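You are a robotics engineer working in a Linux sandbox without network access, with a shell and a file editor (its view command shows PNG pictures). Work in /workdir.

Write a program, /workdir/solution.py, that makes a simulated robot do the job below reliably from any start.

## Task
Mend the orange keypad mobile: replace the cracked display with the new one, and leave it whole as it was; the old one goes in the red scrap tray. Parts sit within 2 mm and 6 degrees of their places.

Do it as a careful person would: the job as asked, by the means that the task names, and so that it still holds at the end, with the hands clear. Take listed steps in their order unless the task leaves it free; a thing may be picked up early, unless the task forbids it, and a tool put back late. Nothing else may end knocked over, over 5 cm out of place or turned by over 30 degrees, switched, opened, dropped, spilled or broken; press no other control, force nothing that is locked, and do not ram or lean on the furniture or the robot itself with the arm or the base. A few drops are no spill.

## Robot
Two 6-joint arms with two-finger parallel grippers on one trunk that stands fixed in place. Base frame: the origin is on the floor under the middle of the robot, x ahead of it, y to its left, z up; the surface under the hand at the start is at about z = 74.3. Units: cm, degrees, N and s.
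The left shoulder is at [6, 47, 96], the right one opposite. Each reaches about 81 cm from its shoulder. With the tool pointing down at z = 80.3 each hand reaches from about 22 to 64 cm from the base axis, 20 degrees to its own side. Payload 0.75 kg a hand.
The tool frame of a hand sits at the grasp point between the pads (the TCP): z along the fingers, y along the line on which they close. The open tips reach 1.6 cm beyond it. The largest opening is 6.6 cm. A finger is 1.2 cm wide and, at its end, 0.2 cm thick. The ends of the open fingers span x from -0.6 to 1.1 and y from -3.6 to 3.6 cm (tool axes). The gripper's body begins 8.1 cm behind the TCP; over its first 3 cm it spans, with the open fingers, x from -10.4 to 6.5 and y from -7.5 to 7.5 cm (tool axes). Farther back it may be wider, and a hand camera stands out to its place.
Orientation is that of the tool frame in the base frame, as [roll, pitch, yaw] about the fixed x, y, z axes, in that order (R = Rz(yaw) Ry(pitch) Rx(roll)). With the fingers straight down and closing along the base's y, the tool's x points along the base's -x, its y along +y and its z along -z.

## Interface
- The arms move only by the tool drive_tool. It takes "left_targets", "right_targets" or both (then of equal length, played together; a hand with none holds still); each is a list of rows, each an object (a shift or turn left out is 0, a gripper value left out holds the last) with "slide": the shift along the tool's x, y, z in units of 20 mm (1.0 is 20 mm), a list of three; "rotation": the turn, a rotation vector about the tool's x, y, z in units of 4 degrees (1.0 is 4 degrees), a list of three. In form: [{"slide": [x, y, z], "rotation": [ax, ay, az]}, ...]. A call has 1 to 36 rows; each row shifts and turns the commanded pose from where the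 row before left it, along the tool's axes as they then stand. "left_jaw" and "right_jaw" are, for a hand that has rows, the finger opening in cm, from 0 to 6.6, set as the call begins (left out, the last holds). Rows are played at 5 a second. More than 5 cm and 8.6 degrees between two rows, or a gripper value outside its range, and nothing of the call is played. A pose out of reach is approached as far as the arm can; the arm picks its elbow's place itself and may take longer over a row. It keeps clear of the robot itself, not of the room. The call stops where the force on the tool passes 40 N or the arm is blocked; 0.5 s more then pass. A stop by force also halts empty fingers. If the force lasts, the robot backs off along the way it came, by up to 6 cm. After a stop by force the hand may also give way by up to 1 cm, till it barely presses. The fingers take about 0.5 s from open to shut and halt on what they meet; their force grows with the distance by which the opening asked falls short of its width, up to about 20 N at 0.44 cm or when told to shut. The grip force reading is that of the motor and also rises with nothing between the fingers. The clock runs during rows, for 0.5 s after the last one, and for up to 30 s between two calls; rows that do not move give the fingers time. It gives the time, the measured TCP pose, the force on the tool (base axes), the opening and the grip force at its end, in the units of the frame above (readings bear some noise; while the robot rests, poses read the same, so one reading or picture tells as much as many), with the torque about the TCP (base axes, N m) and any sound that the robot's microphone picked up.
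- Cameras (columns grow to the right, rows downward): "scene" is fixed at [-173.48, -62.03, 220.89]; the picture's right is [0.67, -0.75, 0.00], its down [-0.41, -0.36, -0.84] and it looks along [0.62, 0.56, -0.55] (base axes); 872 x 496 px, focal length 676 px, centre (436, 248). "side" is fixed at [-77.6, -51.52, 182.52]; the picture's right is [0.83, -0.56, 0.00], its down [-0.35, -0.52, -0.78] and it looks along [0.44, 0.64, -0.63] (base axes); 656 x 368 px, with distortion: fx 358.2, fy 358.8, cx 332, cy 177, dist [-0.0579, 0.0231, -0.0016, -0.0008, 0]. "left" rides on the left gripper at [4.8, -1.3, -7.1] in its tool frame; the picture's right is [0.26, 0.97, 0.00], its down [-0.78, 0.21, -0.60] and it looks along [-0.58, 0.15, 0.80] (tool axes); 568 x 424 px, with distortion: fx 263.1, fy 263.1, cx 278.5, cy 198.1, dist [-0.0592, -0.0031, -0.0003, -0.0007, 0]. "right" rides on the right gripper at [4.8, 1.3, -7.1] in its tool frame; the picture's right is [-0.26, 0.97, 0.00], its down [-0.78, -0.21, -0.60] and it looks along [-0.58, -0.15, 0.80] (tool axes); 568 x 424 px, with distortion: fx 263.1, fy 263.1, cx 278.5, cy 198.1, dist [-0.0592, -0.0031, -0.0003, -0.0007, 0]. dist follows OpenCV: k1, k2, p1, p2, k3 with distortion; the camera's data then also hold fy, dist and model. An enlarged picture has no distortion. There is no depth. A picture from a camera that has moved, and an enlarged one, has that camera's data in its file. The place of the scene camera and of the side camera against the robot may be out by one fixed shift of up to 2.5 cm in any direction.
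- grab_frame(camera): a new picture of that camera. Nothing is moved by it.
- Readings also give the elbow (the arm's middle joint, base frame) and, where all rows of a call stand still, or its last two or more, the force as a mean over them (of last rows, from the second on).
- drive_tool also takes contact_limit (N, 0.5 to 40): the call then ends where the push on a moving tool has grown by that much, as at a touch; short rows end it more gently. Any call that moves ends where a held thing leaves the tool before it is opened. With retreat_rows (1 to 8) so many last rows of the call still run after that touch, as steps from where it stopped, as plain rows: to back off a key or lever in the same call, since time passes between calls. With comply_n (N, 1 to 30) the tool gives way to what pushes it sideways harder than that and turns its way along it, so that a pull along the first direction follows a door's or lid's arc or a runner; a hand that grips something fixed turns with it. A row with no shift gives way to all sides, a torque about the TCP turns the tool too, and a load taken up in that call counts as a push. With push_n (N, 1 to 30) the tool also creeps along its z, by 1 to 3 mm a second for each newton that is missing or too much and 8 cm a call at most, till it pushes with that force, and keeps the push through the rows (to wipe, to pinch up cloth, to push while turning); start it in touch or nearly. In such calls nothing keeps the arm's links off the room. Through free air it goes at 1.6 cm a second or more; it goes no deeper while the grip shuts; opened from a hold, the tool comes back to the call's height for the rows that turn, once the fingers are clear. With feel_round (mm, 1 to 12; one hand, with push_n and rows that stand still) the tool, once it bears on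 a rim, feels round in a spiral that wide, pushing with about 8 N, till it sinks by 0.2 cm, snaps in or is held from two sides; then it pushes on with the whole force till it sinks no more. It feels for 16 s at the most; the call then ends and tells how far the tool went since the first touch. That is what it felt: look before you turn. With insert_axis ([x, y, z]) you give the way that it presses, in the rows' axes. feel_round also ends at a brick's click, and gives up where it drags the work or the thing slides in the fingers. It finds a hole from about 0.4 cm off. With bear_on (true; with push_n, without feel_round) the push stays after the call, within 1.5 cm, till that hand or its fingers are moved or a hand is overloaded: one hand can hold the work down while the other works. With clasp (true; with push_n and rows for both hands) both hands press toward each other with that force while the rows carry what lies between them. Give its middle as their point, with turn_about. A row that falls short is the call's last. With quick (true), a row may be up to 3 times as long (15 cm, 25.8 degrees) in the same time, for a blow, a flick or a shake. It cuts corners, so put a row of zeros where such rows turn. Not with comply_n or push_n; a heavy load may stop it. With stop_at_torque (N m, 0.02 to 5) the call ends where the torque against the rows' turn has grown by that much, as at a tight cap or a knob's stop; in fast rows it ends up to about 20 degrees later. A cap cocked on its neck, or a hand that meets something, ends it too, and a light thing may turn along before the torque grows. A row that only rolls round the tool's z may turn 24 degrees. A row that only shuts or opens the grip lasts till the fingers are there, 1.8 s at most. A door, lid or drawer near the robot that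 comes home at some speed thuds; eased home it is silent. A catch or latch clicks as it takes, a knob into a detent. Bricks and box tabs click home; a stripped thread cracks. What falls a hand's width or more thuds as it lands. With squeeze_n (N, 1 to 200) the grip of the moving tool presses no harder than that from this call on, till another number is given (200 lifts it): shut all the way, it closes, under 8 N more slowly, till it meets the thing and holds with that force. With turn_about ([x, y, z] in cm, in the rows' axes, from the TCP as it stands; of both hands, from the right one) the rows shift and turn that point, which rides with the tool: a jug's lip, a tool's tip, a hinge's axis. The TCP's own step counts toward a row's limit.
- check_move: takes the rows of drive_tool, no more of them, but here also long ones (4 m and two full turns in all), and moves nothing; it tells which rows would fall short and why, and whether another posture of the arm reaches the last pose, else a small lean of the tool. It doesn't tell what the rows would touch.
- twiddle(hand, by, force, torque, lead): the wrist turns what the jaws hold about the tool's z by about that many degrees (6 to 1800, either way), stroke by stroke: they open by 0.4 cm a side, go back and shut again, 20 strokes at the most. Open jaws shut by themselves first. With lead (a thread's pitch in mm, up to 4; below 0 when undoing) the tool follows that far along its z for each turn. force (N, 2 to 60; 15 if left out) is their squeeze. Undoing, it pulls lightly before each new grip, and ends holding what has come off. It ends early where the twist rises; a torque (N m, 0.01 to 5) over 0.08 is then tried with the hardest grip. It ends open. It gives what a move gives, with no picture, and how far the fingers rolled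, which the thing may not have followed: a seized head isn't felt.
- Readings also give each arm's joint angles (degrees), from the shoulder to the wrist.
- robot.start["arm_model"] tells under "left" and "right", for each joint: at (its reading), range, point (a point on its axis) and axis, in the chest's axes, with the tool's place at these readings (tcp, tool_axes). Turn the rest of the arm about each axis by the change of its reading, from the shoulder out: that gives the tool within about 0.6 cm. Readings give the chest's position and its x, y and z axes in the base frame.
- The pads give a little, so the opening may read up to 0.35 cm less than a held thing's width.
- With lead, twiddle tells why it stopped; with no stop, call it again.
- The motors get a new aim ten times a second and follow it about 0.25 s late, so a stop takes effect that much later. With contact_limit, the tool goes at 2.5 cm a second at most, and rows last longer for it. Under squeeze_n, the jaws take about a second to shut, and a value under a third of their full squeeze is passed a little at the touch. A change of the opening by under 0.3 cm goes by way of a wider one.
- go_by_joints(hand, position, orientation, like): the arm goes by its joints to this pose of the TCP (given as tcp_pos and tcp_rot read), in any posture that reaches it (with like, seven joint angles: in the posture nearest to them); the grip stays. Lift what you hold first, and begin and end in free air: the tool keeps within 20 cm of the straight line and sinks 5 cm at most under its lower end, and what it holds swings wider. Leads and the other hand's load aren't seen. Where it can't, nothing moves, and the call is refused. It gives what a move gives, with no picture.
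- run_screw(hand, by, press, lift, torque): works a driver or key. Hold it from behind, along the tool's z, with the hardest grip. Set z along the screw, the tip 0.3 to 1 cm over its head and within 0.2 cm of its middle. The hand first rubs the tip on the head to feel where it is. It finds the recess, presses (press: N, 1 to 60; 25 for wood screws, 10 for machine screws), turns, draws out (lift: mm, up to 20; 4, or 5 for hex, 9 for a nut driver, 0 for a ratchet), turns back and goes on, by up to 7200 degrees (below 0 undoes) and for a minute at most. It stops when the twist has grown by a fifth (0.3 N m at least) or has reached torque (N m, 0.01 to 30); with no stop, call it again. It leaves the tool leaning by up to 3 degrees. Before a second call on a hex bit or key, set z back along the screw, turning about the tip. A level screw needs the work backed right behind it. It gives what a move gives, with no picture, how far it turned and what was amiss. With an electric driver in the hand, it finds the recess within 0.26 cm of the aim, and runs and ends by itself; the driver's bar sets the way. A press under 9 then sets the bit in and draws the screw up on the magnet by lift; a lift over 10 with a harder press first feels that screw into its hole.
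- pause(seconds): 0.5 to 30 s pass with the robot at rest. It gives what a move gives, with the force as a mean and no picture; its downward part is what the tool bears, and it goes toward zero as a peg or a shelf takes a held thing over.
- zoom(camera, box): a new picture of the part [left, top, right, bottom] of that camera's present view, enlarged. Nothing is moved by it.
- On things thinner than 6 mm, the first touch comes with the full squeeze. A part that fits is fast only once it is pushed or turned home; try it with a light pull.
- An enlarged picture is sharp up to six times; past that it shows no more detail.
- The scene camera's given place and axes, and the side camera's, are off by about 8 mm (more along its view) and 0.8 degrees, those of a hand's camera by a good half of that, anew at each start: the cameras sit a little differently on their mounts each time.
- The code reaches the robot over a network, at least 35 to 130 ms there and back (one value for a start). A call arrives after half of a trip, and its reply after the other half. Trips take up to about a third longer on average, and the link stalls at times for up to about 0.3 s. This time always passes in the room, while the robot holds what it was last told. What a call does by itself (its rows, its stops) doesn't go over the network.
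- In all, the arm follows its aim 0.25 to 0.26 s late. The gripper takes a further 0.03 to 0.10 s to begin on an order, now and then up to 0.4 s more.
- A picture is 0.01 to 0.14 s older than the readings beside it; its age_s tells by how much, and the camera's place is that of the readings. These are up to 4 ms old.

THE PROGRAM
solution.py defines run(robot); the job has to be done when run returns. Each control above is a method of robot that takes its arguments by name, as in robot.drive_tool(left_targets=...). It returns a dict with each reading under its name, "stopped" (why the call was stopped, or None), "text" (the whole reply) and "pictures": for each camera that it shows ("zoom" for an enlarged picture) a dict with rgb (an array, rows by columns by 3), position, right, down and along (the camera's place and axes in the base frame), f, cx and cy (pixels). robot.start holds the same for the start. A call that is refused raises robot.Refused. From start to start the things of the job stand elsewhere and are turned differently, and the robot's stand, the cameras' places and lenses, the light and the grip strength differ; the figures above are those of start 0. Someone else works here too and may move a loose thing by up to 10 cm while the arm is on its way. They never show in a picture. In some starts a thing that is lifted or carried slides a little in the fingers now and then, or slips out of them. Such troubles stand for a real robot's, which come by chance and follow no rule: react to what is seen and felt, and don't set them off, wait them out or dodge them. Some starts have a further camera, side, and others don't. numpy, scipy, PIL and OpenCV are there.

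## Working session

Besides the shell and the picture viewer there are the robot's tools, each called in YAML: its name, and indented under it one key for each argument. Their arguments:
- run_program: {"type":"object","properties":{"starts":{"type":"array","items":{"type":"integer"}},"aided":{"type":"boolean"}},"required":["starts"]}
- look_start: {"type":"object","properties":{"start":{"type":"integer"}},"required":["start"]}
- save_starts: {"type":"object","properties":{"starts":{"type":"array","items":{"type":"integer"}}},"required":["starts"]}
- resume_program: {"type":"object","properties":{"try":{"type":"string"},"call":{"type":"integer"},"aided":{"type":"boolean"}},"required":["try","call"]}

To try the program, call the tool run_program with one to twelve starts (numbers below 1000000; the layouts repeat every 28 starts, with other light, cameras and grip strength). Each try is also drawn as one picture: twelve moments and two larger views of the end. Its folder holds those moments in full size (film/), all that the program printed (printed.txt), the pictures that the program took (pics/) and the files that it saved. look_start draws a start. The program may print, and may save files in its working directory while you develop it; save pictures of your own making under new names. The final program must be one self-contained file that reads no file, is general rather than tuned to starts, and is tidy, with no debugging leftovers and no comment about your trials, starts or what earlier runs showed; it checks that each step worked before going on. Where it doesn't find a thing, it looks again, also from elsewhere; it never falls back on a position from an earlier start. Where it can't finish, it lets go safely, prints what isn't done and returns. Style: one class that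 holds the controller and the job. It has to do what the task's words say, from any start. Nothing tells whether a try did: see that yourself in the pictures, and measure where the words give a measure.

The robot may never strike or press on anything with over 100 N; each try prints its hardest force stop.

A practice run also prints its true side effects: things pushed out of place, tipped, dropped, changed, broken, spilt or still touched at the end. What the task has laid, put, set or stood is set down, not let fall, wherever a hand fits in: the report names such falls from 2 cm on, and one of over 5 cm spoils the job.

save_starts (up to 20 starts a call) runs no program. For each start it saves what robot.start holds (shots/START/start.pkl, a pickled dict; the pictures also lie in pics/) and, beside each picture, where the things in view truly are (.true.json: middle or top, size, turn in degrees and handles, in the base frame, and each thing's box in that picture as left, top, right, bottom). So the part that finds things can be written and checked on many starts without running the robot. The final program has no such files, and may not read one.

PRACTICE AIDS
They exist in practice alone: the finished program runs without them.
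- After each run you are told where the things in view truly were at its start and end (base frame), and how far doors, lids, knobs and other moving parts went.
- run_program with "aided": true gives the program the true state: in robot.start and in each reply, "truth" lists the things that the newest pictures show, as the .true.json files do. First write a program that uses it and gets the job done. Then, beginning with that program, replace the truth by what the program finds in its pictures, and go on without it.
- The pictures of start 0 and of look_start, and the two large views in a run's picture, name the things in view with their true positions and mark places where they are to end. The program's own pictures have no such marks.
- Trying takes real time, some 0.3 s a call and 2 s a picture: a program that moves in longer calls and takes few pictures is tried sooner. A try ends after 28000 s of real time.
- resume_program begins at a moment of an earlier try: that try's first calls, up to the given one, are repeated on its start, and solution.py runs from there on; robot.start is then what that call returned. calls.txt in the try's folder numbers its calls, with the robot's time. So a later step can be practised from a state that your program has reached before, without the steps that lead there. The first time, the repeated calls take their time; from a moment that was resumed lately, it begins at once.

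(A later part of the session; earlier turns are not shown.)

```bash
cd /workdir && sed -n 1,480p src/2_class.py
```

```text
# ---------------------------------------------------------------- the controller and the job

TABLE = 74.3
LEANS = (15, 20, 10, 25, 30, 0, -15, -25)
CLEARANCE = 0.75
FINGER_ROOM = 1.2
OPEN = 6.6
STEPS, FAILURES = 120, 14


class Mender:
    """Moves the arms, keeps track of where the things are, and does the repair.

    A step that fails raises RuntimeError; mend() then backs off and tries again from what it sees.
    """

    def __init__(self, robot):
        self.robot = robot
        self.arms = [self.make_arm(side, 4 + 9 * i) for i, side in enumerate(('left', 'right'))]
        self.active = None
        # What the pictures teach: the jig's x, y, z and yaw in the base frame, then for each arm the errors of its
        # six joint readings and a shift.
        self.estimate = np.r_[0, 0, TABLE - MAT, -90, np.zeros(18)]
        self.covariance = np.diag(np.r_[3, 3, 0.6, 6, np.tile([0.4, 0.6, 0.8, 2, 2, 3, 0.2, 0.2, 0.2], 2)] ** 2)
        # A part's place is one of: seat, mat (set down there), loose, hand, tray, lost.
        # It is unchecked while it is not sure that it lies right in its seat; failed lists the grips that missed it.
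        self.parts = {name: Record(**vars(k), name=name, T=k.seat, place='lost' if name in ('new', 'tray') else 'seat',
                                   unchecked=False, failed=[]) for name, k in KINDS.items()}
        self.clicks = KINDS['cover'].clicks
        self.mat_seen = np.zeros(MAP.shape[:2], np.uint8)
        self.ribs, self.clutter = np.full((2, *MAP.shape[:2]), np.nan, np.float32)
        self.off_mat = np.zeros(MAP.shape[:2], np.uint8)
        self.read(robot.start)
        for arm in self.arms:
            arm.aim, arm.hold = arm.reading, arm.q
            arm.lens = lens_of(robot.start['pictures'][arm.side])
            arm.mount = inv(arm.reading @ TIP) @ arm.lens.given

    def make_arm(self, side, slot):
        model = self.robot.start['arm_model'][side]
        chain = np.array([model['point'][i] for i in (1, 3, 5)] + [model['tcp']])
        arm = Record(side=side, slot=slot, shoulder=chain[0] + self.robot.start['chest position'],
                     links=norm(np.diff(chain, axis=0), axis=1), held=None, gripped=0.0, way=0.0, gain=(1, 1, 1),
                     leads=np.array([-FRICTION, FRICTION]))
        q = inverse(arm, pose(np.array(model['tool_axes']).T, np.add(model['tcp'], arm.shoulder - chain[0])))
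        joints = [0, 1, 3, 4, 5, 6]
        zero = (q - np.array(model['at'])[joints]) * [0, 1, 1, 0, 1, 0]
        arm.lowest, arm.highest = np.array(model['range'])[joints].T + zero
        # The arm is kept off the stretched elbow and the stretched wrist.
        arm.lowest[[2, 4]] = 9, 15
        return arm

    # ---------------------------------------------------------------- readings

    def read(self, reply):
        self.listen(reply)
        for arm in self.arms:
            rotation = Rotation.from_euler('xyz', reply[arm.side + '_tcp_rot'], degrees=True).as_matrix()
            arm.reading = pose(rotation, reply[arm.side + '_tcp_pos'])
            arm.q, arm.opening = inverse(arm, arm.reading), reply[arm.side + '_grip_width']
            arm.angles = list(reply[arm.side + '_joint angles'])
            if arm.held:
                arm.held.T = self.tip(arm) @ arm.grasp

    def listen(self, reply):
        """Counts the catches of frame and cover that hold: they snap as they take and pop as they let go."""
        for line in reply['text'].splitlines():
            if line.startswith('heard:'):
                self.clicks = max(0, self.clicks + line.count('snap') - line.count('pop'))

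    def jig(self, estimate=None):
        x = self.estimate if estimate is None else estimate
        return shift(*x[:3]) @ turn(z=x[3])

    def tip(self, arm, estimate=None, q=None):
        x = self.estimate if estimate is None else estimate
        errors = x[arm.slot:arm.slot + 9]
        return inv(self.jig(x)) @ shift(*errors[6:]) @ forward(arm, (arm.q if q is None else q) + errors[:6]) @ TIP

    def joints(self, arm, tips):
        errors = self.estimate[arm.slot:arm.slot + 9]
        return inverse(arm, shift(*-errors[6:]) @ self.jig() @ tips @ inv(TIP)) - errors[:6]

    def view(self, arm):
        """The jig's frame as the hand's camera sees it."""
        return inv(self.tip(arm) @ arm.mount)

    # ---------------------------------------------------------------- moving

    def play(self, arm, commands, opening=None):
        """Plays a list of joint commands, and notices a stop or the loss of what the hand holds."""
        rows = []
        for q in commands:
            start, goal = arm.aim, forward(arm, q)
            step = gap(start, goal)
            count = int(max(norm(step[:3]) / 4.5, norm(step[3:]) / 8)) + 1
            for i in range(count):
                aim = between(start, goal, (i + 1) / count)
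                step, arm.aim = untwist(inv(arm.aim) @ aim), aim
                arm.way += norm(step[:3]) + norm(step[3:]) / 3
                rows.append({'slide': (step[:3] / 2).tolist(), 'rotation': (step[3:] / 4).tolist()})
        jaw = {} if opening is None else {arm.side + '_jaw': float(min(opening, OPEN))}
        for i in range(0, len(rows), 36):
            reply = self.robot.drive_tool(**{arm.side + '_targets': rows[i:i + 36]}, **jaw)
            self.read(reply)
            if reply['stopped'] or 'now the measured' in reply['text']:
                arm.aim = arm.reading
                self.take_aim(arm)
            if arm.held and (arm.opening < arm.gripped - 0.5 or 'left the tool' in reply['text']):
                part, arm.held = arm.held, None
                self.lose(part, 'slipped out of the fingers')
            if reply['stopped']:
                raise RuntimeError(f'the {arm.side} arm was stopped')

    def take_aim(self, arm):
        """Commands the pose where the arm is, so that it is known from where the next rows go on."""
        arm.hold = self.command(arm, arm.q)
        aim = forward(arm, arm.hold)
        with suppress(self.robot.Refused):
            self.read(self.robot.go_by_joints(
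                hand=arm.side, position=aim[:3, 3].tolist(), like=arm.angles,
                orientation=Rotation.from_matrix(aim[:3, :3]).as_euler('xyz', degrees=True).tolist()))
            arm.aim = aim

    @staticmethod
    def command(arm, q, step=0.0):
        """What the joints must be told to end a step at q: each is led by as much as its friction holds it back."""
        back, forth = arm.leads
        return q + sag(q) + (forth + back) / 2 + (forth - back) / 2 * np.clip(step / 0.08, -1, 1)

    def glide(self, arm, goals, step=1.5, opening=None):
        """Moves the fingertips on straight lines, by so many cm a row."""
        tips = [self.tip(arm)]
        for goal in goals:
            start = tips[-1]
            way = gap(start, goal)
            count = int(max(norm(way[:3]) / step, norm(way[3:]) / 7)) + 1
            tips += [between(start, goal, (i + 1) / count) for i in range(count)]
        path = np.vstack([arm.q, self.joints(arm, np.array(tips[1:]))])
        beyond = np.maximum(np.maximum(arm.lowest + 1 - path, path - arm.highest + 1), 0)
        if (beyond > beyond[0]).any() or np.abs(np.diff(path, axis=0)).max() > 45:
            raise RuntimeError(f'a move is out of the {arm.side} arm\'s reach')
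        commands = [self.command(arm, q, q - before) for before, q in zip(path, path[1:])]
        if len(commands) > 1:
            commands.insert(0, commands[0] - path[1] + path[0])
        self.play(arm, commands, opening)
        arm.hold = self.command(arm, arm.q)

    def nudge(self, arm, step):
        """Turns some joints by a small step, while the others keep the command that holds them."""
        self.play(arm, [np.where(step == 0, arm.hold, self.command(arm, arm.q + step, step))])
        arm.hold = np.where(step == 0, arm.hold, self.command(arm, arm.q))

    @staticmethod
    def learn(arm, step, miss, rate):
        """Corrects the leads by how far a slow step in free air fell short."""
        for row, sense in enumerate((-1, 1)):
            lead = arm.leads[row] + rate * np.clip(miss, -0.4, 0.4) * (step * sense > 0.08)
            arm.leads[row] = np.clip(lead, sense * FRICTION - 0.5, sense * FRICTION + 0.5)

    def line_up(self, arm, goal, tolerance):
        """Turns the wrist, which steps finest, till lowering the shoulder alone will lead the fingertips to the goal."""
        point, joints, before = arm.grasp if arm.held else np.eye(4), [1, 3, 4, 5], np.inf

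        def miss(q):
            return gap(self.tip(arm, q=q) @ point, goal @ point)[[0, 1, 2, 5]]

        for _ in range(6):
            J = np.stack([(miss(arm.q) - miss(arm.q + 0.1 * np.eye(6)[j])) / 0.1 for j in joints], 1)
            step = np.zeros(6)
            step[joints] = np.linalg.solve(J, miss(arm.q))
            left = miss(arm.q + step * np.eye(6)[1])
            aside = norm(left[:2])
            if aside < tolerance and abs(left[3]) < 6 * tolerance or aside > max(0.3, 0.8 * before):
                return
            step[1], before = 0, aside
            step = np.where(np.abs(step) < 0.08, 0, np.clip(step, -2, 2))
            target = arm.q + step
            self.nudge(arm, step)
            self.learn(arm, step, target - arm.q, 0.35)

    def swing(self, arm, height, strain, patience):
        """Moves the fingertips to a height with the shoulder alone, which leads them aside least.

        Each time that they stay behind, the shoulder is strained by so many degrees more. Returns what is left to go.
        """
        shoulder, stalls, sense = np.eye(6)[1], 0, np.sign(height - self.tip(arm)[2, 3])
        while stalls < patience and sense * (height - self.tip(arm)[2, 3]) > 0.1:
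            before = self.tip(arm)[2, 3]
            step = min(abs(height - before), 0.45) / (before - self.tip(arm, q=arm.q + shoulder)[2, 3])
            step, start = -sense * (step + strain * stalls) * shoulder, arm.q
            self.nudge(arm, step)
            if not stalls and abs(arm.q[1] - start[1]) > abs(step[1]):
                self.learn(arm, step, start + step - arm.q, 0.6)
            stalls += sense * (self.tip(arm)[2, 3] - before) < 0.06
        return sense * (height - self.tip(arm)[2, 3])

    def lower(self, arm, height):
        """Lowers the fingertips to a height or till they meet something. Returns how far over it they have stayed."""
        if self.tip(arm)[2, 3] > height:
            self.swing(arm, height, 0.15, 3)
        return self.tip(arm)[2, 3] - height

    def lift(self, arm, by):
        """Draws a part straight up, pulling as hard as its catches need. Returns whether it came."""
        return self.swing(arm, self.tip(arm)[2, 3] + by, 0.35, 8) < 0.2

    def settle(self, arm, goal, tolerance=0.08, opening=None):
        """Comes down on a pose from just above it. Returns how far over it the fingertips have stayed."""
        hover, start = shift(z=0.5) @ goal, arm.q
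        self.glide(arm, [hover], 0.5, opening)
        target = self.joints(arm, hover)
        if target[1] > start[1] + 0.3:
            self.learn(arm, target - start, target - arm.q, 0.15)
        self.line_up(arm, goal, tolerance)
        return self.lower(arm, goal[2, 3])

    def relax(self, arm, opening=None, rows=3):
        """Holds still with no joint straining, so that the fingers can open or shut without pushing."""
        self.play(arm, [arm.hold] * rows, opening)

    def bear_down(self, arm, degrees):
        """Presses straight down from a touch, by about 10 N for each degree."""
        command = self.command(arm, arm.q, np.eye(6)[1]) + [0, degrees, 0.3 * degrees, 0, 0, 0]
        self.play(arm, [np.minimum(command, arm.highest - 0.2)] * 2)
        arm.hold = self.command(arm, arm.q)

    def rise(self, arm, by, step=0.5):
        self.glide(arm, [shift(z=by) @ self.tip(arm)], step)

    def travel(self, arm, goal, opening=OPEN):
        """Takes the empty hand to a pose, high over everything and with the other hand out of the way."""
        if self.active not in (None, arm):
            self.retire(self.active)
        self.active = arm
        start = self.tip(arm)
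        swing = self.joints(arm, goal) - arm.q
        way, stops = gap(start, goal), []
        if norm(way[:2]) > 2.5 or norm(way[3:]) > 12:
            height = 4.5 if abs(swing[5]) < 60 else 7.0
            ends = [shift(z=max(height - T[2, 3], 0)) @ T for T in (start, goal)]
            count = int(abs(swing[5]) / 60) + 1
            stops = [ends[0]]
            for share in np.arange(1, count) / count:
                halfway = self.tip(arm, q=arm.q + swing * share)
                stops.append(pose(halfway[:3, :3], between(*ends, share)[:3, 3]))
            stops.append(ends[1])
        self.glide(arm, stops + [goal], 2.5, opening)

    def retire(self, arm):
        """Takes a hand up and to its own side."""
        start = self.tip(arm)
        side = np.sign(arm.shoulder[1])
        rest = inv(self.jig()) @ shift(30, 35 * side, 96) @ hand_pose(180 + 45 * side, 0)
        up = shift(z=max(8 - start[2, 3], 0)) @ start
        swing = self.joints(arm, rest) - arm.q
        halfway = self.tip(arm, q=arm.q + swing / 2)
        self.glide(arm, [up, pose(halfway[:3, :3], (up + rest)[:3, 3] / 2), rest], 3.5)
        self.active = None

    # ---------------------------------------------------------------- looking

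    def photograph(self, arm, box=None):
        if box is None:
            reply, camera = self.robot.grab_frame(camera=arm.side), arm.side
        else:
            reply, camera = self.robot.zoom(camera=arm.side, box=[int(v) for v in box]), 'zoom'
        self.listen(reply)
        pic = picture(reply['pictures'][camera], arm.gain, self.scene(self.view(arm)))
        pic.hidden, arm.gain = finger_mask(pic, arm.mount, arm.opening), pic.gain
        return pic

    def close_up(self, arm, part, margin=0.3, also=()):
        pad = (margin, margin, 0)
        points = np.vstack([apply(part.T, box_corners(part.shape.low - pad, part.shape.high + pad)), *also])
        uv, size = project(arm.lens, apply(self.view(arm), points)), arm.lens.size
        lo, hi = np.clip(uv.min(0) - 14, 0, size), np.clip(uv.max(0) + 14, 0, size)
        half = np.clip(max((hi - lo) / size), 0.25, 1) * size / 2
        middle = np.clip((lo + hi) / 2, half, size - half)
        return self.photograph(arm, np.r_[middle - half, middle + half])

    def known(self, but=None):
        return [part for part in self.parts.values() if part.place != 'lost' and part is not but]

    def scene(self, view, but=None):
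        return [(JIG, view)] + [(part.shape, view @ part.T) for part in self.known(but)]

    def fit_jig(self, pic, guess, span, with_parts):
        """The jig as a picture shows it, by its own edges and, if so asked, by those of the parts in their seats."""
        moving = [0] + [i + 1 for i, part in enumerate(self.known()) if part.place == 'seat']
        traced, scene, best = moving if with_parts else [0], self.scene(guess), None
        if span < 1:
            # The rows of keys look alike, so a poor fit is tried again one row further on and one back.
            trials = ([(guess, 0)] if span < 0.5 else []) + [(guess @ shift(x), span) for x in (0, 0.96, -0.96)]
            turns, sigma, enough = (0,), (0.4, 0.4, 0.4, 1.5, 1.5, 1.5), 0.8
        else:
            trials = [(guess @ shift(z=z), span) for z in (0, -0.7, 0.7, -1.4, 1.4)]
            turns, sigma, enough = (-6, -3, 0, 3, 6), (1, 1, 1, 4, 4, 3), 0.85
        for start, reach in trials:
            if reach:
                start = search(pic, moved(scene, moving, start @ inv(guess)), traced, start, reach, turns)
            fit = refine(pic, moved(scene, moving, start @ inv(guess)), moving, start, sigma, (6, 4, 3, 2), traced)
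            fit.sure = fit.count >= 120 and fit.share > 0.72
            if best is None or fit.count > best.count and (fit.sure or norm(gap(guess, start)[:2]) < 2 * span):
                best = fit
            if best.share > enough:
                break
        return best

    def fix(self, arm, pic, span=None, guess=None):
        """Measures where the camera is against the jig and the parts in the phone, and corrects the estimate."""
        way, arm.way, drifting = min(arm.way, 40), 0.0, np.arange(arm.slot + 3, arm.slot + 9)
        self.covariance[drifting, drifting] += np.repeat([0.03, 0.012], 3) ** 2 * (way + 0.3) * (1 + way / 15)
        span = span or 0.25 + way / 80
        guess = self.view(arm) if guess is None else guess
        fit = self.fit_jig(pic, guess, span, with_parts=True)
        if fit.share < 0.8:
            alone = self.fit_jig(pic, guess, span, with_parts=False)
            fit = alone if alone.share > fit.share + 0.1 and alone.count >= 50 else fit
        if fit.count < 35 or fit.share < 0.5 + 8 / fit.count:
            return False

        def error(x):
            return untwist(inv(self.tip(arm, x) @ arm.mount @ fit.T))

        x, noise = self.estimate, fit.covariance + np.diag(np.repeat([0.008, 0.04], 3) ** 2)
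        for _ in range(2):
            residual = error(x)
            H = np.stack([(error(x + 1e-3 * d) - residual) * 1e3 for d in np.eye(len(x))], 1)
            surprise, weight = -residual - H @ (self.estimate - x), inv(H @ self.covariance @ H.T + noise)
            gain = self.covariance @ H.T @ weight
            x = self.estimate + gain @ surprise
        # A fit to few edges may have caught the wrong ones, so it must agree with what is known.
        if surprise @ weight @ surprise > 30 and not fit.sure:
            return False
        self.estimate, self.covariance = x, self.covariance - gain @ H @ self.covariance
        if arm.held:
            arm.held.T = self.tip(arm) @ arm.grasp
        return True

    def measure(self, arm, pic, part, starts, sigma, span=0.0, turns=(0,)):
        """The best fit of a part to the picture from the starting poses given; later ones only if needed."""
        view, best = self.view(arm), None
        others = self.scene(view, but=part)
        k = len(others)
        for start in starts:
            T = view @ start
            if span:
                T = search(pic, others + [(part.shape, T)], [k], T, span, turns)
            fit = refine(pic, others + [(part.shape, T)], [k], T, sigma, (8, 5, 3, 2))
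            fit.pose, fit.colours = inv(view) @ fit.T, agreement(pic, others + [(part.shape, fit.T)], k)
            fit.score = fit.share * min(1, fit.count / 20) + 0.5 * fit.colours
            fit.sure = fit.share > 0.68 and fit.count >= 40
            fit.good = fit.share > 0.45 and fit.count >= 10 and fit.colours > 0.12 or fit.share > 0.8 and fit.count >= 60
            if best is None or fit.score > best.score + 0.02:
                best = fit
            if best.good and best.share > 0.8:
                break
        return best

    def rested(self, arm, part, T):
        """The level pose on the camera's line of sight through T in which a part rests on the things under it."""
        under = [other for other in self.known(part) if other.place != 'hand' and other.name not in ABOVE[part.name]]
        heights = height_map([(JIG, np.eye(4))] + [(other.shape, other.T) for other in under])
        T = levelled(T, T[2, 3])
        ray = apply(T, (0, 0, part.shape.high[2])) - (self.tip(arm) @ arm.mount)[:3, 3]
        rises = np.arange(MAT, heights.max() + 0.1, 0.1) - T[2, 3]
        poses = np.array([shift(*ray / ray[2] * rise) @ T for rise in rises])
        return poses[np.argmax(self.depth(heights, poses, self.underside(part) * 0.85) < 0.06)]

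    def measure_loose(self, arm, pic, part, guess, span):
        """Fits a part that lies flat on what is under it, or else at any slope."""
        turns = (0, -4, 4, -8, 8)
        level = levelled(guess, MAT) if part.name == 'tray' else self.rested(arm, part, guess)
        flat = self.measure(arm, pic, part, [level], (0.5, 0.5, 0.08, 0.8, 0.8, 5), span, turns)
        if flat.good and flat.share > 0.8 or part.name == 'tray':
            return flat
        middles = [shift(z=0.4 * (level[2, 3] < MAT + 0.1)) @ level]
        if guess[2, 3] > 0 and abs(guess[2, 3] - level[2, 3]) > 0.4:
            middles.append(shift(z=0.3) @ guess)
        x, y = np.minimum(np.degrees(np.arctan(0.5 / part.shape.high[1::-1])), 25)
        slopes = [(x, 0), (-x, 0), (0, y), (0, -y)]
        slopes += [(a / 2, b / 2) for a, b in slopes if abs(a + b) > 20]
        starts = [guess] + [middle @ turn(a, b) for middle in middles for a, b in slopes]
        free = self.measure(arm, pic, part, starts, (0.5, 0.5, 0.6, 8, 8, 6), span, turns)
        return self.likelier(part, flat, free)

    @staticmethod
    def likelier(part, plain, odd):
        """Of two fits the plain one, unless the odd one is clearly better and clearly different."""
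        alike = plain.good and apart(part.shape, plain.pose, odd.pose) < 0.3
        return odd if odd.score > plain.score + 0.08 and not alike else plain

    def measure_held(self, arm, pic=None):
        """Finds how the part sits in the fingers, in which it may have swung or slid."""
        part, tip = arm.held, self.tip(arm)
        pic = pic or self.close_up(arm, part)
        starts = [tip @ turn(y=angle) @ arm.grasp for angle in (0, 2.5, -2.5, 5, -5, 10, -10)]
        sigma = (0.15, 0.05, 0.1, 1, 3, 1) if part.grip.turn == 0 else (0.05, 0.15, 0.1, 3, 1, 1)
        fit = self.measure(arm, pic, part, starts, sigma)
        if fit.share < 0.7:
            wider = self.measure(arm, pic, part, starts, sigma, span=0.5)
            fit = wider if wider.score > fit.score + 0.05 else fit
        if fit.good:
            arm.grasp, part.T = inv(tip) @ fit.pose, fit.pose

    def look_closely(self, arm, part):
        """An enlarged picture of a part's seat, with the arm's estimate corrected by it."""
        pic = self.close_up(arm, part, 0.5, self.landmarks(part))
        if not self.fix(arm, pic) and not self.fix(arm, self.photograph(arm), 1.2):
            raise RuntimeError('the phone does not look as it should')
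        return pic

    def inspect(self, arm, part):
        """Looks at a part in the phone, notes whether it sits in its seat or lies askew, and returns its pose."""
        pic = self.look_closely(arm, part)
        seat = shift(z=PROUD * (self.clicks < part.clicks)) @ part.seat
        fit = self.measure(arm, pic, part, [seat, part.T], (0.2, 0.2, 0.12, 2, 2, 3))
        if fit.share < 0.7:
            fit = self.likelier(part, fit, self.measure_loose(arm, pic, part, part.T, 0.6))
        if not fit.good:
            self.lose(part, 'is not to be seen in the phone')
        miss = self.misfit(part, fit.pose @ inv(seat) @ part.seat)
        seated = miss.side < 0.22 and miss.height < (0.22 if part.clicks else 0.32) or 0 < part.clicks <= self.clicks
        part.T, part.place = (seat, 'seat') if seated else (fit.pose, 'loose')
        return fit.pose

    def side_look(self, part, seen):
        """A part's pose from a slanting view, which shows its height best once it has been seen from above."""
        opening = 1 if part.shape.high[0] > 6 else OPEN
        arm = self.look_at(part.seat[:3, 3], 14, directions=(90, 270), leans=(-5, -15, 5), opening=opening)
        if arm is None:
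            return part.seat
        pic = self.look_closely(arm, part)
        starts = [levelled(seen, part.seat[2, 3] + z) for z in (0, part.rim)]
        fit = self.measure(arm, pic, part, starts, (0.2, 0.02, 0.3, 3, 3, 0.3))
        return fit.pose if fit.good else seen

    def check_seat(self, part, tolerance):
        """Makes sure that a part lies in its seat, and no higher than this over it."""
        arm = self.look_at(part.seat[:3, 3], 13)
        seen = self.inspect(arm, part) if arm else part.seat
        if part.place == 'seat':
            part.place = 'loose'
            seen = self.side_look(part, seen)
            part.T, part.place = (part.seat, 'seat') if self.misfit(part, seen).top < tolerance else (seen, 'loose')
        part.unchecked = False

    def lose(self, part, why):
        """Ends the step. Where the thing was counts as taken until the mat is seen to be bare there."""
        self.clutter[height_map([(part.shape, part.T)]) > MAT] = 1
        part.place = 'lost'
        raise RuntimeError(f'the {part.title} {why}')

    def overview(self, arm):
        """A whole picture, used to correct the arm's estimate and the map of the mat."""
        pic = self.photograph(arm)
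        self.fix(arm, pic, 0.8)
        self.map_mat(arm, pic)
        return pic

    def map_mat(self, arm, pic):
        """Notes how far the mat goes and which of its cells are bare."""
        view = self.view(arm)
        X = apply(view, MAP + (0, 0, MAT))
        uv = project(pic, X)
        seen = in_view(pic, uv) & (X[..., 2] > 0.6 * norm(X, axis=-1)) & (unit(X) @ view[:3, 2] < -0.55)
        rgb = sample(cv2.GaussianBlur(pic.rgb, (0, 0), 0.7), uv)
        blue, brightness = bluish(rgb), rgb.sum(-1)
        groove = brightness < 0.84 * cv2.morphologyEx(brightness, cv2.MORPH_CLOSE, np.ones((5, 5)))
        covered = np.zeros(seen.shape, np.uint8)
        _, _, member, solid = cast(self.scene(view), X[seen])
        covered[seen] = (member > 0) | (solid > 0)
        self.mat_seen |= cv2.erode(np.uint8(seen & blue), np.ones((3, 3)))
        seen &= (grown(covered, 0.6) == 0) & (cv2.erode(np.uint8(seen), np.ones((5, 5))) > 0)
        layers = [(self.clutter, ~blue)]
        if self.tip(arm)[2, 3] > 7:
            layers.append((self.ribs, grown(np.uint8(seen & groove & blue), 0.25)))
```

```bash
cd /workdir && sed -n 481,800p src/2_class.py
```

```text
        for layer, now in layers:
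            layer[seen] = np.where(np.isnan(layer), now, (layer + now) / 2)[seen]
        self.clutter[(covered > 0) & (self.heights(surroundings=False) > MAT)] = 0
        _, labels, stats, _ = cv2.connectedComponentsWithStats(self.mat_seen)
        large = np.flatnonzero(stats[1:, cv2.CC_STAT_AREA] * CELL ** 2 > 60) + 1
        if len(large):
            self.off_mat[:] = 1
            cv2.fillConvexPoly(self.off_mat, cv2.convexHull(cv2.findNonZero(np.uint8(np.isin(labels, large)))), 0)

    def look_at(self, target, distance, arms=None, directions=range(0, 360, 45), leans=(15, 30, 0, -15), opening=OPEN):
        """Puts a hand's camera at this distance from a point, looking down on it between the fingers."""
        options, heights = [], self.heights()
        for arm in arms or self.arms:
            for direction in directions:
                for lean in leans:
                    hand = hand_pose(direction, lean)
                    line = -hand[:3, :3] @ arm.mount[:3, 3]
                    tip = shift(*(target - unit(line) * (distance - norm(line)))) @ hand
                    cost = (self.strain(arm, tip[None])[0] + np.degrees(np.arccos(-unit(line)[2])) / 8
                            + abs(self.joints(arm, tip)[5] - arm.q[5]) / 150 + (direction % 180 > 0)
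                            + (arm is not self.active) + abs(lean - leans[0]) / 6)
                    if np.isfinite(cost) and (self.depth(heights, tip, HAND_BODY) < -1 and tip[2, 3] > 3):
                        options.append((cost, arm, tip))
        if not options:
            return None
        _, arm, tip = min(options, key=lambda option: option[0])
        self.travel(arm, tip, opening)
        return arm

    def spot(self, arm, pic, part):
        """Looks for a lost thing in a whole picture and then in enlarged ones. Returns the best fit, if any is good."""
        view, ground = self.view(arm), self.heights(surroundings=False)
        reach = norm(part.shape.high[:2])
        highest, lowest = grown(ground, reach), -grown(-ground, reach)
        if part.name != 'tray':
            highest = np.maximum(highest, MAT + 0.6)
        nearness = np.clip(1 - cv2.distanceTransform(self.off_mat, cv2.DIST_L2, 3) * CELL / 10, 0, 1)
        nearness *= 0.7 + 0.3 * np.exp(-(norm(MAP[..., :2] - part.T[:2, 3], axis=-1) / 6) ** 2)
        levels = [(z, nearness * (lowest < z + 0.7) * (highest > z - 0.35))
                  for z in np.arange(MAT, highest.max() + 0.3, 0.6)]
        before, best = part.T, None
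        squarish = 0.7 < part.shape.high[1] / part.shape.high[0] < 1.4
        for guess in sightings(pic, view, self.scene(view), part, levels[:1] if part.name == 'tray' else levels):
            part.T = guess
            close = self.close_up(arm, part, 1.5)
            for angle in range(0, part.symmetry, 90 if squarish else 180):
                fit = self.measure_loose(arm, close, part, guess @ turn(z=angle), 1.2)
                if fit.good and (best is None or fit.score > best.score):
                    best = fit
            if best and best.sure:
                break
        twins = [best.pose @ turn(z=angle) for angle in range(0, 360, part.symmetry)] if best else [before]
        part.T = min(twins, key=lambda T: norm(gap(before, T)[3:]))
        return best

    def find(self, part):
        """Looks for a lost thing where it last was, and then all over the mat."""
        last = np.r_[part.T[:2, 3], MAT]
        places = sorted(self.survey_places(), key=lambda place: norm(place - last))
        for target, distance in [(last, 20), (last, 28)] + [(place, d) for d in (26, 20) for place in places]:
            arm = self.look_at(target, distance)
            fit = arm and self.spot(arm, self.overview(arm), part)
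            if fit and not fit.sure:
                arm = self.look_at(part.T[:3, 3], 22 if part.name == 'tray' else 17)
                fit = arm and self.spot(arm, self.overview(arm), part)
            if fit:
                part.place = 'loose'
                return
        raise RuntimeError(f'the {part.title} is nowhere to be seen')

    @staticmethod
    def survey_places():
        return [np.array([x, y, MAT]) for x, y in ((18, 4), (18, -11), (4, -13), (-8, -13), (-8, 6))]

    def find_phone(self):
        """Finds the mat in the first pictures and the phone on it, and sets both hands' cameras by the phone."""
        table = np.stack(np.meshgrid(np.arange(15, 75.0), np.arange(-50, 50.0), [TABLE]), -1)[:, :, 0]
        votes = np.zeros(table.shape[:2])
        for shot in self.robot.start['pictures'].values():
            pic = picture(shot)
            X = apply(inv(pic.given), table)
            uv = project(pic, X)
            votes += in_view(pic, uv) * (X[..., 2] > 0.5 * norm(X, axis=-1)) * bluish(sample(pic.rgb, uv))
        self.estimate[:2] = table[votes > 0, :2].mean(0) if votes.any() else table.mean((0, 1))[:2]
        for arm in self.arms:
            self.take_aim(arm)
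            self.retire(arm)
        for arm in self.arms:
            for target in [(0, 0, MAT), (0, -8, MAT), (-10, 0, MAT), (10, 0, MAT), (0, 8, MAT), (0, -16, MAT)]:
                if self.look_at(np.array(target), 28, [arm]) and self.calibrate(arm) and self.first_fix(arm):
                    break
            else:
                raise RuntimeError(f'the {arm.side} camera does not find the phone')
            if self.look_at(np.zeros(3), 18, [arm]):
                self.fix(arm, self.photograph(arm), 1.2)

    def calibrate(self, arm):
        """Measures where the camera sits against the fingertips, from their outline at two openings."""
        shots = []
        corners = project(arm.lens, apply(inv(arm.mount), finger_edges(OPEN)[0]))
        box = np.r_[np.maximum(corners.min(0) - 30, 0), np.minimum(corners.max(0) + 30, arm.lens.size)]
        for opening in (2.5, OPEN):
            self.relax(arm, opening)
            shots.append((self.photograph(arm, box), arm.opening))
        mount, share = fit_mount(arm.mount, shots)
        if share > 0.5:
            arm.mount = mount
        return share > 0.5

    def first_fix(self, arm):
        pic, view, cover = self.photograph(arm), self.view(arm), self.parts['cover']
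        bare_mat = [(shape([block('mat', (-90, 90), (-90, 90), (MAT - 1, MAT))], 90), view)]
        for found in sightings(pic, view, bare_mat, cover, [(cover.seat[2, 3], True)]):
            guesses = [found @ turn(z=angle) @ inv(cover.seat) for angle in (0, 180)]
            guess = max(guesses, key=lambda T: self.trial_fit(pic, view @ T))
            before = self.estimate.copy()
            if arm is self.arms[0]:
                jig = self.jig() @ guess
                self.estimate[[0, 1, 3]] = *jig[:2, 3], heading(jig)
            if self.fix(arm, pic, 1.2, view @ guess):
                return True
            self.estimate = before
        return False

    def trial_fit(self, pic, view):
        """How many edges of the closed phone and its jig can be matched, starting from this view."""
        scene = [(JIG, view), (COVER, view @ KINDS['cover'].seat)]
        start = search(pic, scene, [0, 1], view, 1.2, (-6, -3, 0, 3, 6))
        return refine(pic, moved(scene, [0, 1], start @ inv(view)), [0, 1], start, (1, 1, 1.5, 4, 4, 3)).count

    def survey(self):
        """Maps the mat and finds the tray and the new display."""
        for target in self.survey_places():
            arm = self.look_at(target, 27)
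            if arm:
                pic = self.overview(arm)
                for part in (self.parts['tray'], self.parts['new']):
                    fit = part.place == 'lost' and self.spot(arm, pic, part)
                    if fit and fit.sure:
                        part.place = 'loose'

    # ---------------------------------------------------------------- planning

    def heights(self, but=None, extra=(), surroundings=True):
        """A map of the heights of all known things. What is off the mat and away from them rises at 45 degrees."""
        heights = height_map([(JIG, np.eye(4))] + [(part.shape, part.T) for part in self.known(but)] + list(extra))
        if not surroundings:
            return heights
        things = height_map([(part.shape, part.T) for part in self.known()]) > MAT
        unknown = self.off_mat & ~grown(np.uint8(things), 2.5)
        return np.maximum(heights, MAT + np.minimum(cv2.distanceTransform(unknown, cv2.DIST_L2, 3) * CELL, 12))

    def roughness(self):
        """For each map cell, how likely it is that a rib or a foreign thing lies there."""
        return np.nan_to_num(np.fmax(self.ribs, self.clutter), nan=0.5)

    @staticmethod
    def depth(heights, poses, points):
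        """How deep the points, at each of the poses, dip into the height map; below 0 they are clear by that much."""
        points = apply(poses, points)
        return (heights[cells(points)] - points[..., 2]).max(-1)

    def strain(self, arm, tips):
        """For each fingertip pose, a cost that grows toward the end of the arm's reach and is infinite beyond."""
        cost = 0
        for rise in (0, 3.5):
            q = self.joints(arm, shift(z=rise) @ tips)
            room = np.minimum(q - arm.lowest, arm.highest - q).min(-1)
            cost = np.maximum(cost, np.where(room < 3.8, np.inf, np.maximum(8 - room, 0) * 0.3))
        return cost

    def grips(self, part, in_phone):
        """The ways of holding a part: arm, fingertip pose in the part's frame, width and a cost."""
        for arm in self.arms:
            for x, y, angle, width, fits_phone in part.grips:
                for direction in (angle, angle + 180):
                    for lean in LEANS:
                        if in_phone and not (fits_phone and lean >= 10):
                            continue
                        T = shift(x, y, part.low + 0.5 * abs(np.sin(np.radians(lean)))) @ hand_pose(direction, lean)
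                        cost = abs(lean - 15) / 12 + np.hypot(x - part.grips[0][0], y) * 0.6 + 2 * (not fits_phone)
                        cost += sum(max(1.5 - norm(gap(T, other.T)) / 30, 0) for other in part.failed if other.arm is arm)
                        yield Record(arm=arm, T=T, width=width, turn=angle, room=FINGER_ROOM, cost=cost)

    def cost(self, grip, poses, heights, in_phone):
        """What it costs to hold a part like this at each of its poses, for reach and for room round the hand."""
        tips = poses @ grip.T
        body = self.depth(heights, tips, HAND_BODY)
        cost = self.strain(grip.arm, tips) + np.where(body > -0.7, np.inf, np.maximum(body + 2.5, 0))
        if not in_phone:
            fingers = finger_points(min(grip.width + grip.room, OPEN))
            dip = self.depth(heights, tips, fingers)
            cost += np.where(dip > 0.6, np.inf, 12 * np.maximum(dip, 0))
            ends = apply(tips, fingers[:12])
            over_clutter = self.roughness()[cells(ends)] * (ends[..., 2] < MAT + 0.9)
            cost += 3 * over_clutter.mean(-1)
        return cost

    def takes(self, part, in_phone):
        """The grips with which a part can be taken from where it is, cheapest first; tight ones if there is no other."""
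        seated = part.place == 'seat'
        for margin, room, extra in ((0.35, FINGER_ROOM, 0), (0, 0.6, 5)):
            heights, grips = grown(self.heights(part), margin), list(self.grips(part, in_phone or seated))
            for grip in grips:
                # Fingers that open wider than the phone would get past a display and take hold of the shell.
                grip.room = 0.7 if part.name in ('old', 'new') and self.on_phone(part) else room
                grip.cost += self.cost(grip, part.T[None], heights, seated)[0] + 0.7 * (grip.arm is not self.active) + extra
            grips = sorted((grip for grip in grips if np.isfinite(grip.cost)), key=lambda grip: grip.cost)
            if grips:
                break
        return grips

    def free_spots(self, part, heights):
        """Poses in which a part would lie on bare mat with room round it, and what each costs."""
        taken = np.uint8((heights > MAT + 0.05) | (self.roughness() > 0.3)) | self.off_mat
        room = cv2.distanceTransform(np.uint8(heights < MAT + 0.05), cv2.DIST_L2, 3) * CELL
        poses, costs = [], []
        for angle, extra in ((0, 0), (90, 2.5), (-90, 2.5)):
            half = np.abs(rotation_by((0, 0, angle)) @ part.shape.high)[:2] + 0.35
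            footprint = np.ones(2 * (half[::-1] / CELL).round().astype(int) + 1)
            free = cv2.dilate(taken, footprint, borderValue=1)[::3, ::3] == 0
            places, tight = MAP[::3, ::3][free], np.maximum(1.2 - cv2.erode(room, footprint)[::3, ::3][free], 0)
            spots = np.tile(shift(z=MAT) @ turn(z=angle), (len(places), 1, 1))
            spots[:, :2, 3] = places[:, :2]
            poses.append(spots)
            costs.append(extra + 0.7 * tight + 0.12 * norm(places[:, :2] - part.T[:2, 3], axis=1))
        return np.vstack(poses), np.concatenate(costs)

    def goals(self, part, place, heights):
        if place == 'seat':
            return part.seat[None], np.zeros(1)
        if place == 'mat':
            return self.free_spots(part, heights)
        offsets = [(x, y, angle) for x in (0, -0.8, 0.8, -1.6, 1.6) for y in (0, -0.4, 0.4) for angle in (0, 90, 180, 270)]
        poses = [self.parts['tray'].T @ shift(x, y, TRAY_FLOOR) @ turn(z=angle) for x, y, angle in offsets]
        return np.array(poses), np.array([0.6 * np.hypot(x, y) for x, y, _ in offsets])

    def best_move(self, part, grips, place, poses, costs, heights):
        best = None
        for grip in grips:
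            if not len(poses) or best and best.cost <= grip.cost + costs.min():
                break
            roll = np.abs(self.joints(grip.arm, poses @ grip.T)[:, 5] - self.joints(grip.arm, part.T @ grip.T)[5])
            total = grip.cost + costs + self.cost(grip, poses, heights, place == 'seat')
            total += np.where(roll > 135, np.inf, roll / 60)
            if total.min() < (best.cost if best else np.inf):
                best = Record(grip=grip, goal=poses[total.argmin()], place=place, cost=total.min())
        return best

    def plan(self, part, place, reserved=()):
        """The next move that brings a part to its place: straight there, or to a spot from which it can go on."""
        heights = grown(self.heights(part, reserved), 0.35)
        move = self.best_move(part, self.takes(part, place == 'seat'), place,
                              *self.goals(part, place, heights), heights)
        if place == 'mat' or move and move.cost < 9:
            return move
        spots, costs = self.free_spots(part, heights)
        onward = np.full(len(spots), np.inf)
        for grip in self.grips(part, in_phone=True):
            poses, extra = self.goals(part, place, heights)
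            there = self.cost(grip, poses, heights, place == 'seat') + extra
            if len(spots) and np.isfinite(there.min()):
                roll = self.joints(grip.arm, spots @ grip.T)[:, 5] - self.joints(grip.arm, poses[there.argmin()] @ grip.T)[5]
                total = grip.cost + there.min() + self.cost(grip, spots, heights, False)
                onward = np.minimum(onward, np.where(np.abs(roll) > 120, np.inf, total))
        usable = np.isfinite(onward)
        relay = self.best_move(part, self.takes(part, False), 'mat', spots[usable],
                               (costs + onward)[usable], heights)
        return relay if relay and (not move or relay.cost + 3 < move.cost) else move

    def reservations(self, part):
        """Room on the mat that has to stay free: for the displays on their way, and for larger parts still to come."""
        reserved = []

        def keep(other, T, margin):
            lo, hi = other.shape.low - margin, other.shape.high + margin
            reserved.append((shape([block('mat', (lo[0], hi[0]), (lo[1], hi[1]), (0, 0.9))], 90), T))

        new, tray = self.parts['new'], self.parts['tray']
        if new.place in ('loose', 'mat') and part is not new:
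            keep(new, new.T, 1.3)
        if part.name not in STACK:
            return reserved
        for other, place in ((self.parts['old'], 'tray'), (new, 'seat')):
            if other.place not in (place, 'lost') and tray.place != 'lost':
                move = self.plan(other, place)
                if move and move.place == 'mat':
                    keep(other, move.goal, 1.3)
                    break
        for other in (self.parts[name] for name in STACK[STACK.index(part.name) + 1:]):
            if other.place == 'seat' and other.shape.high[0] > part.shape.high[0]:
                move = self.plan(other, 'mat', reserved)
                if move:
                    keep(other, move.goal, 1.0)
        return reserved

    # ---------------------------------------------------------------- handling parts

    def pick(self, part, grip, leeway):
        """Takes a part and lifts it. Returns False, with nothing touched, if it lies too far from where it was thought."""
        arm, planned, opening = grip.arm, part.T, grip.width + grip.room
        self.travel(arm, shift(z=2 if part.place == 'seat' else 3.2) @ part.T @ grip.T, opening)
        if part.place == 'seat':
            self.inspect(arm, part)
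        else:
            whole = self.overview(arm)
            fit = self.measure_loose(arm, self.close_up(arm, part, 1.0), part, part.T, 0.8)
            if fit.share < 0.82:
                fit = self.likelier(part, fit, self.measure_loose(arm, whole, part, part.T, 3))
            if not fit.good:
                self.lose(part, 'is not where it was')
            part.T = fit.pose
        change = gap(planned, part.T)
        if norm(change[:3]) > 0.6 * leeway or norm(change[3:]) > 7 * leeway:
            return False
        part.failed.append(grip)
        self.reach_round(arm, part, part.T @ grip.T)
        self.relax(arm, 0, 5)
        if abs(arm.opening - grip.width + 0.08) > 0.25:
            self.relax(arm, opening)
```

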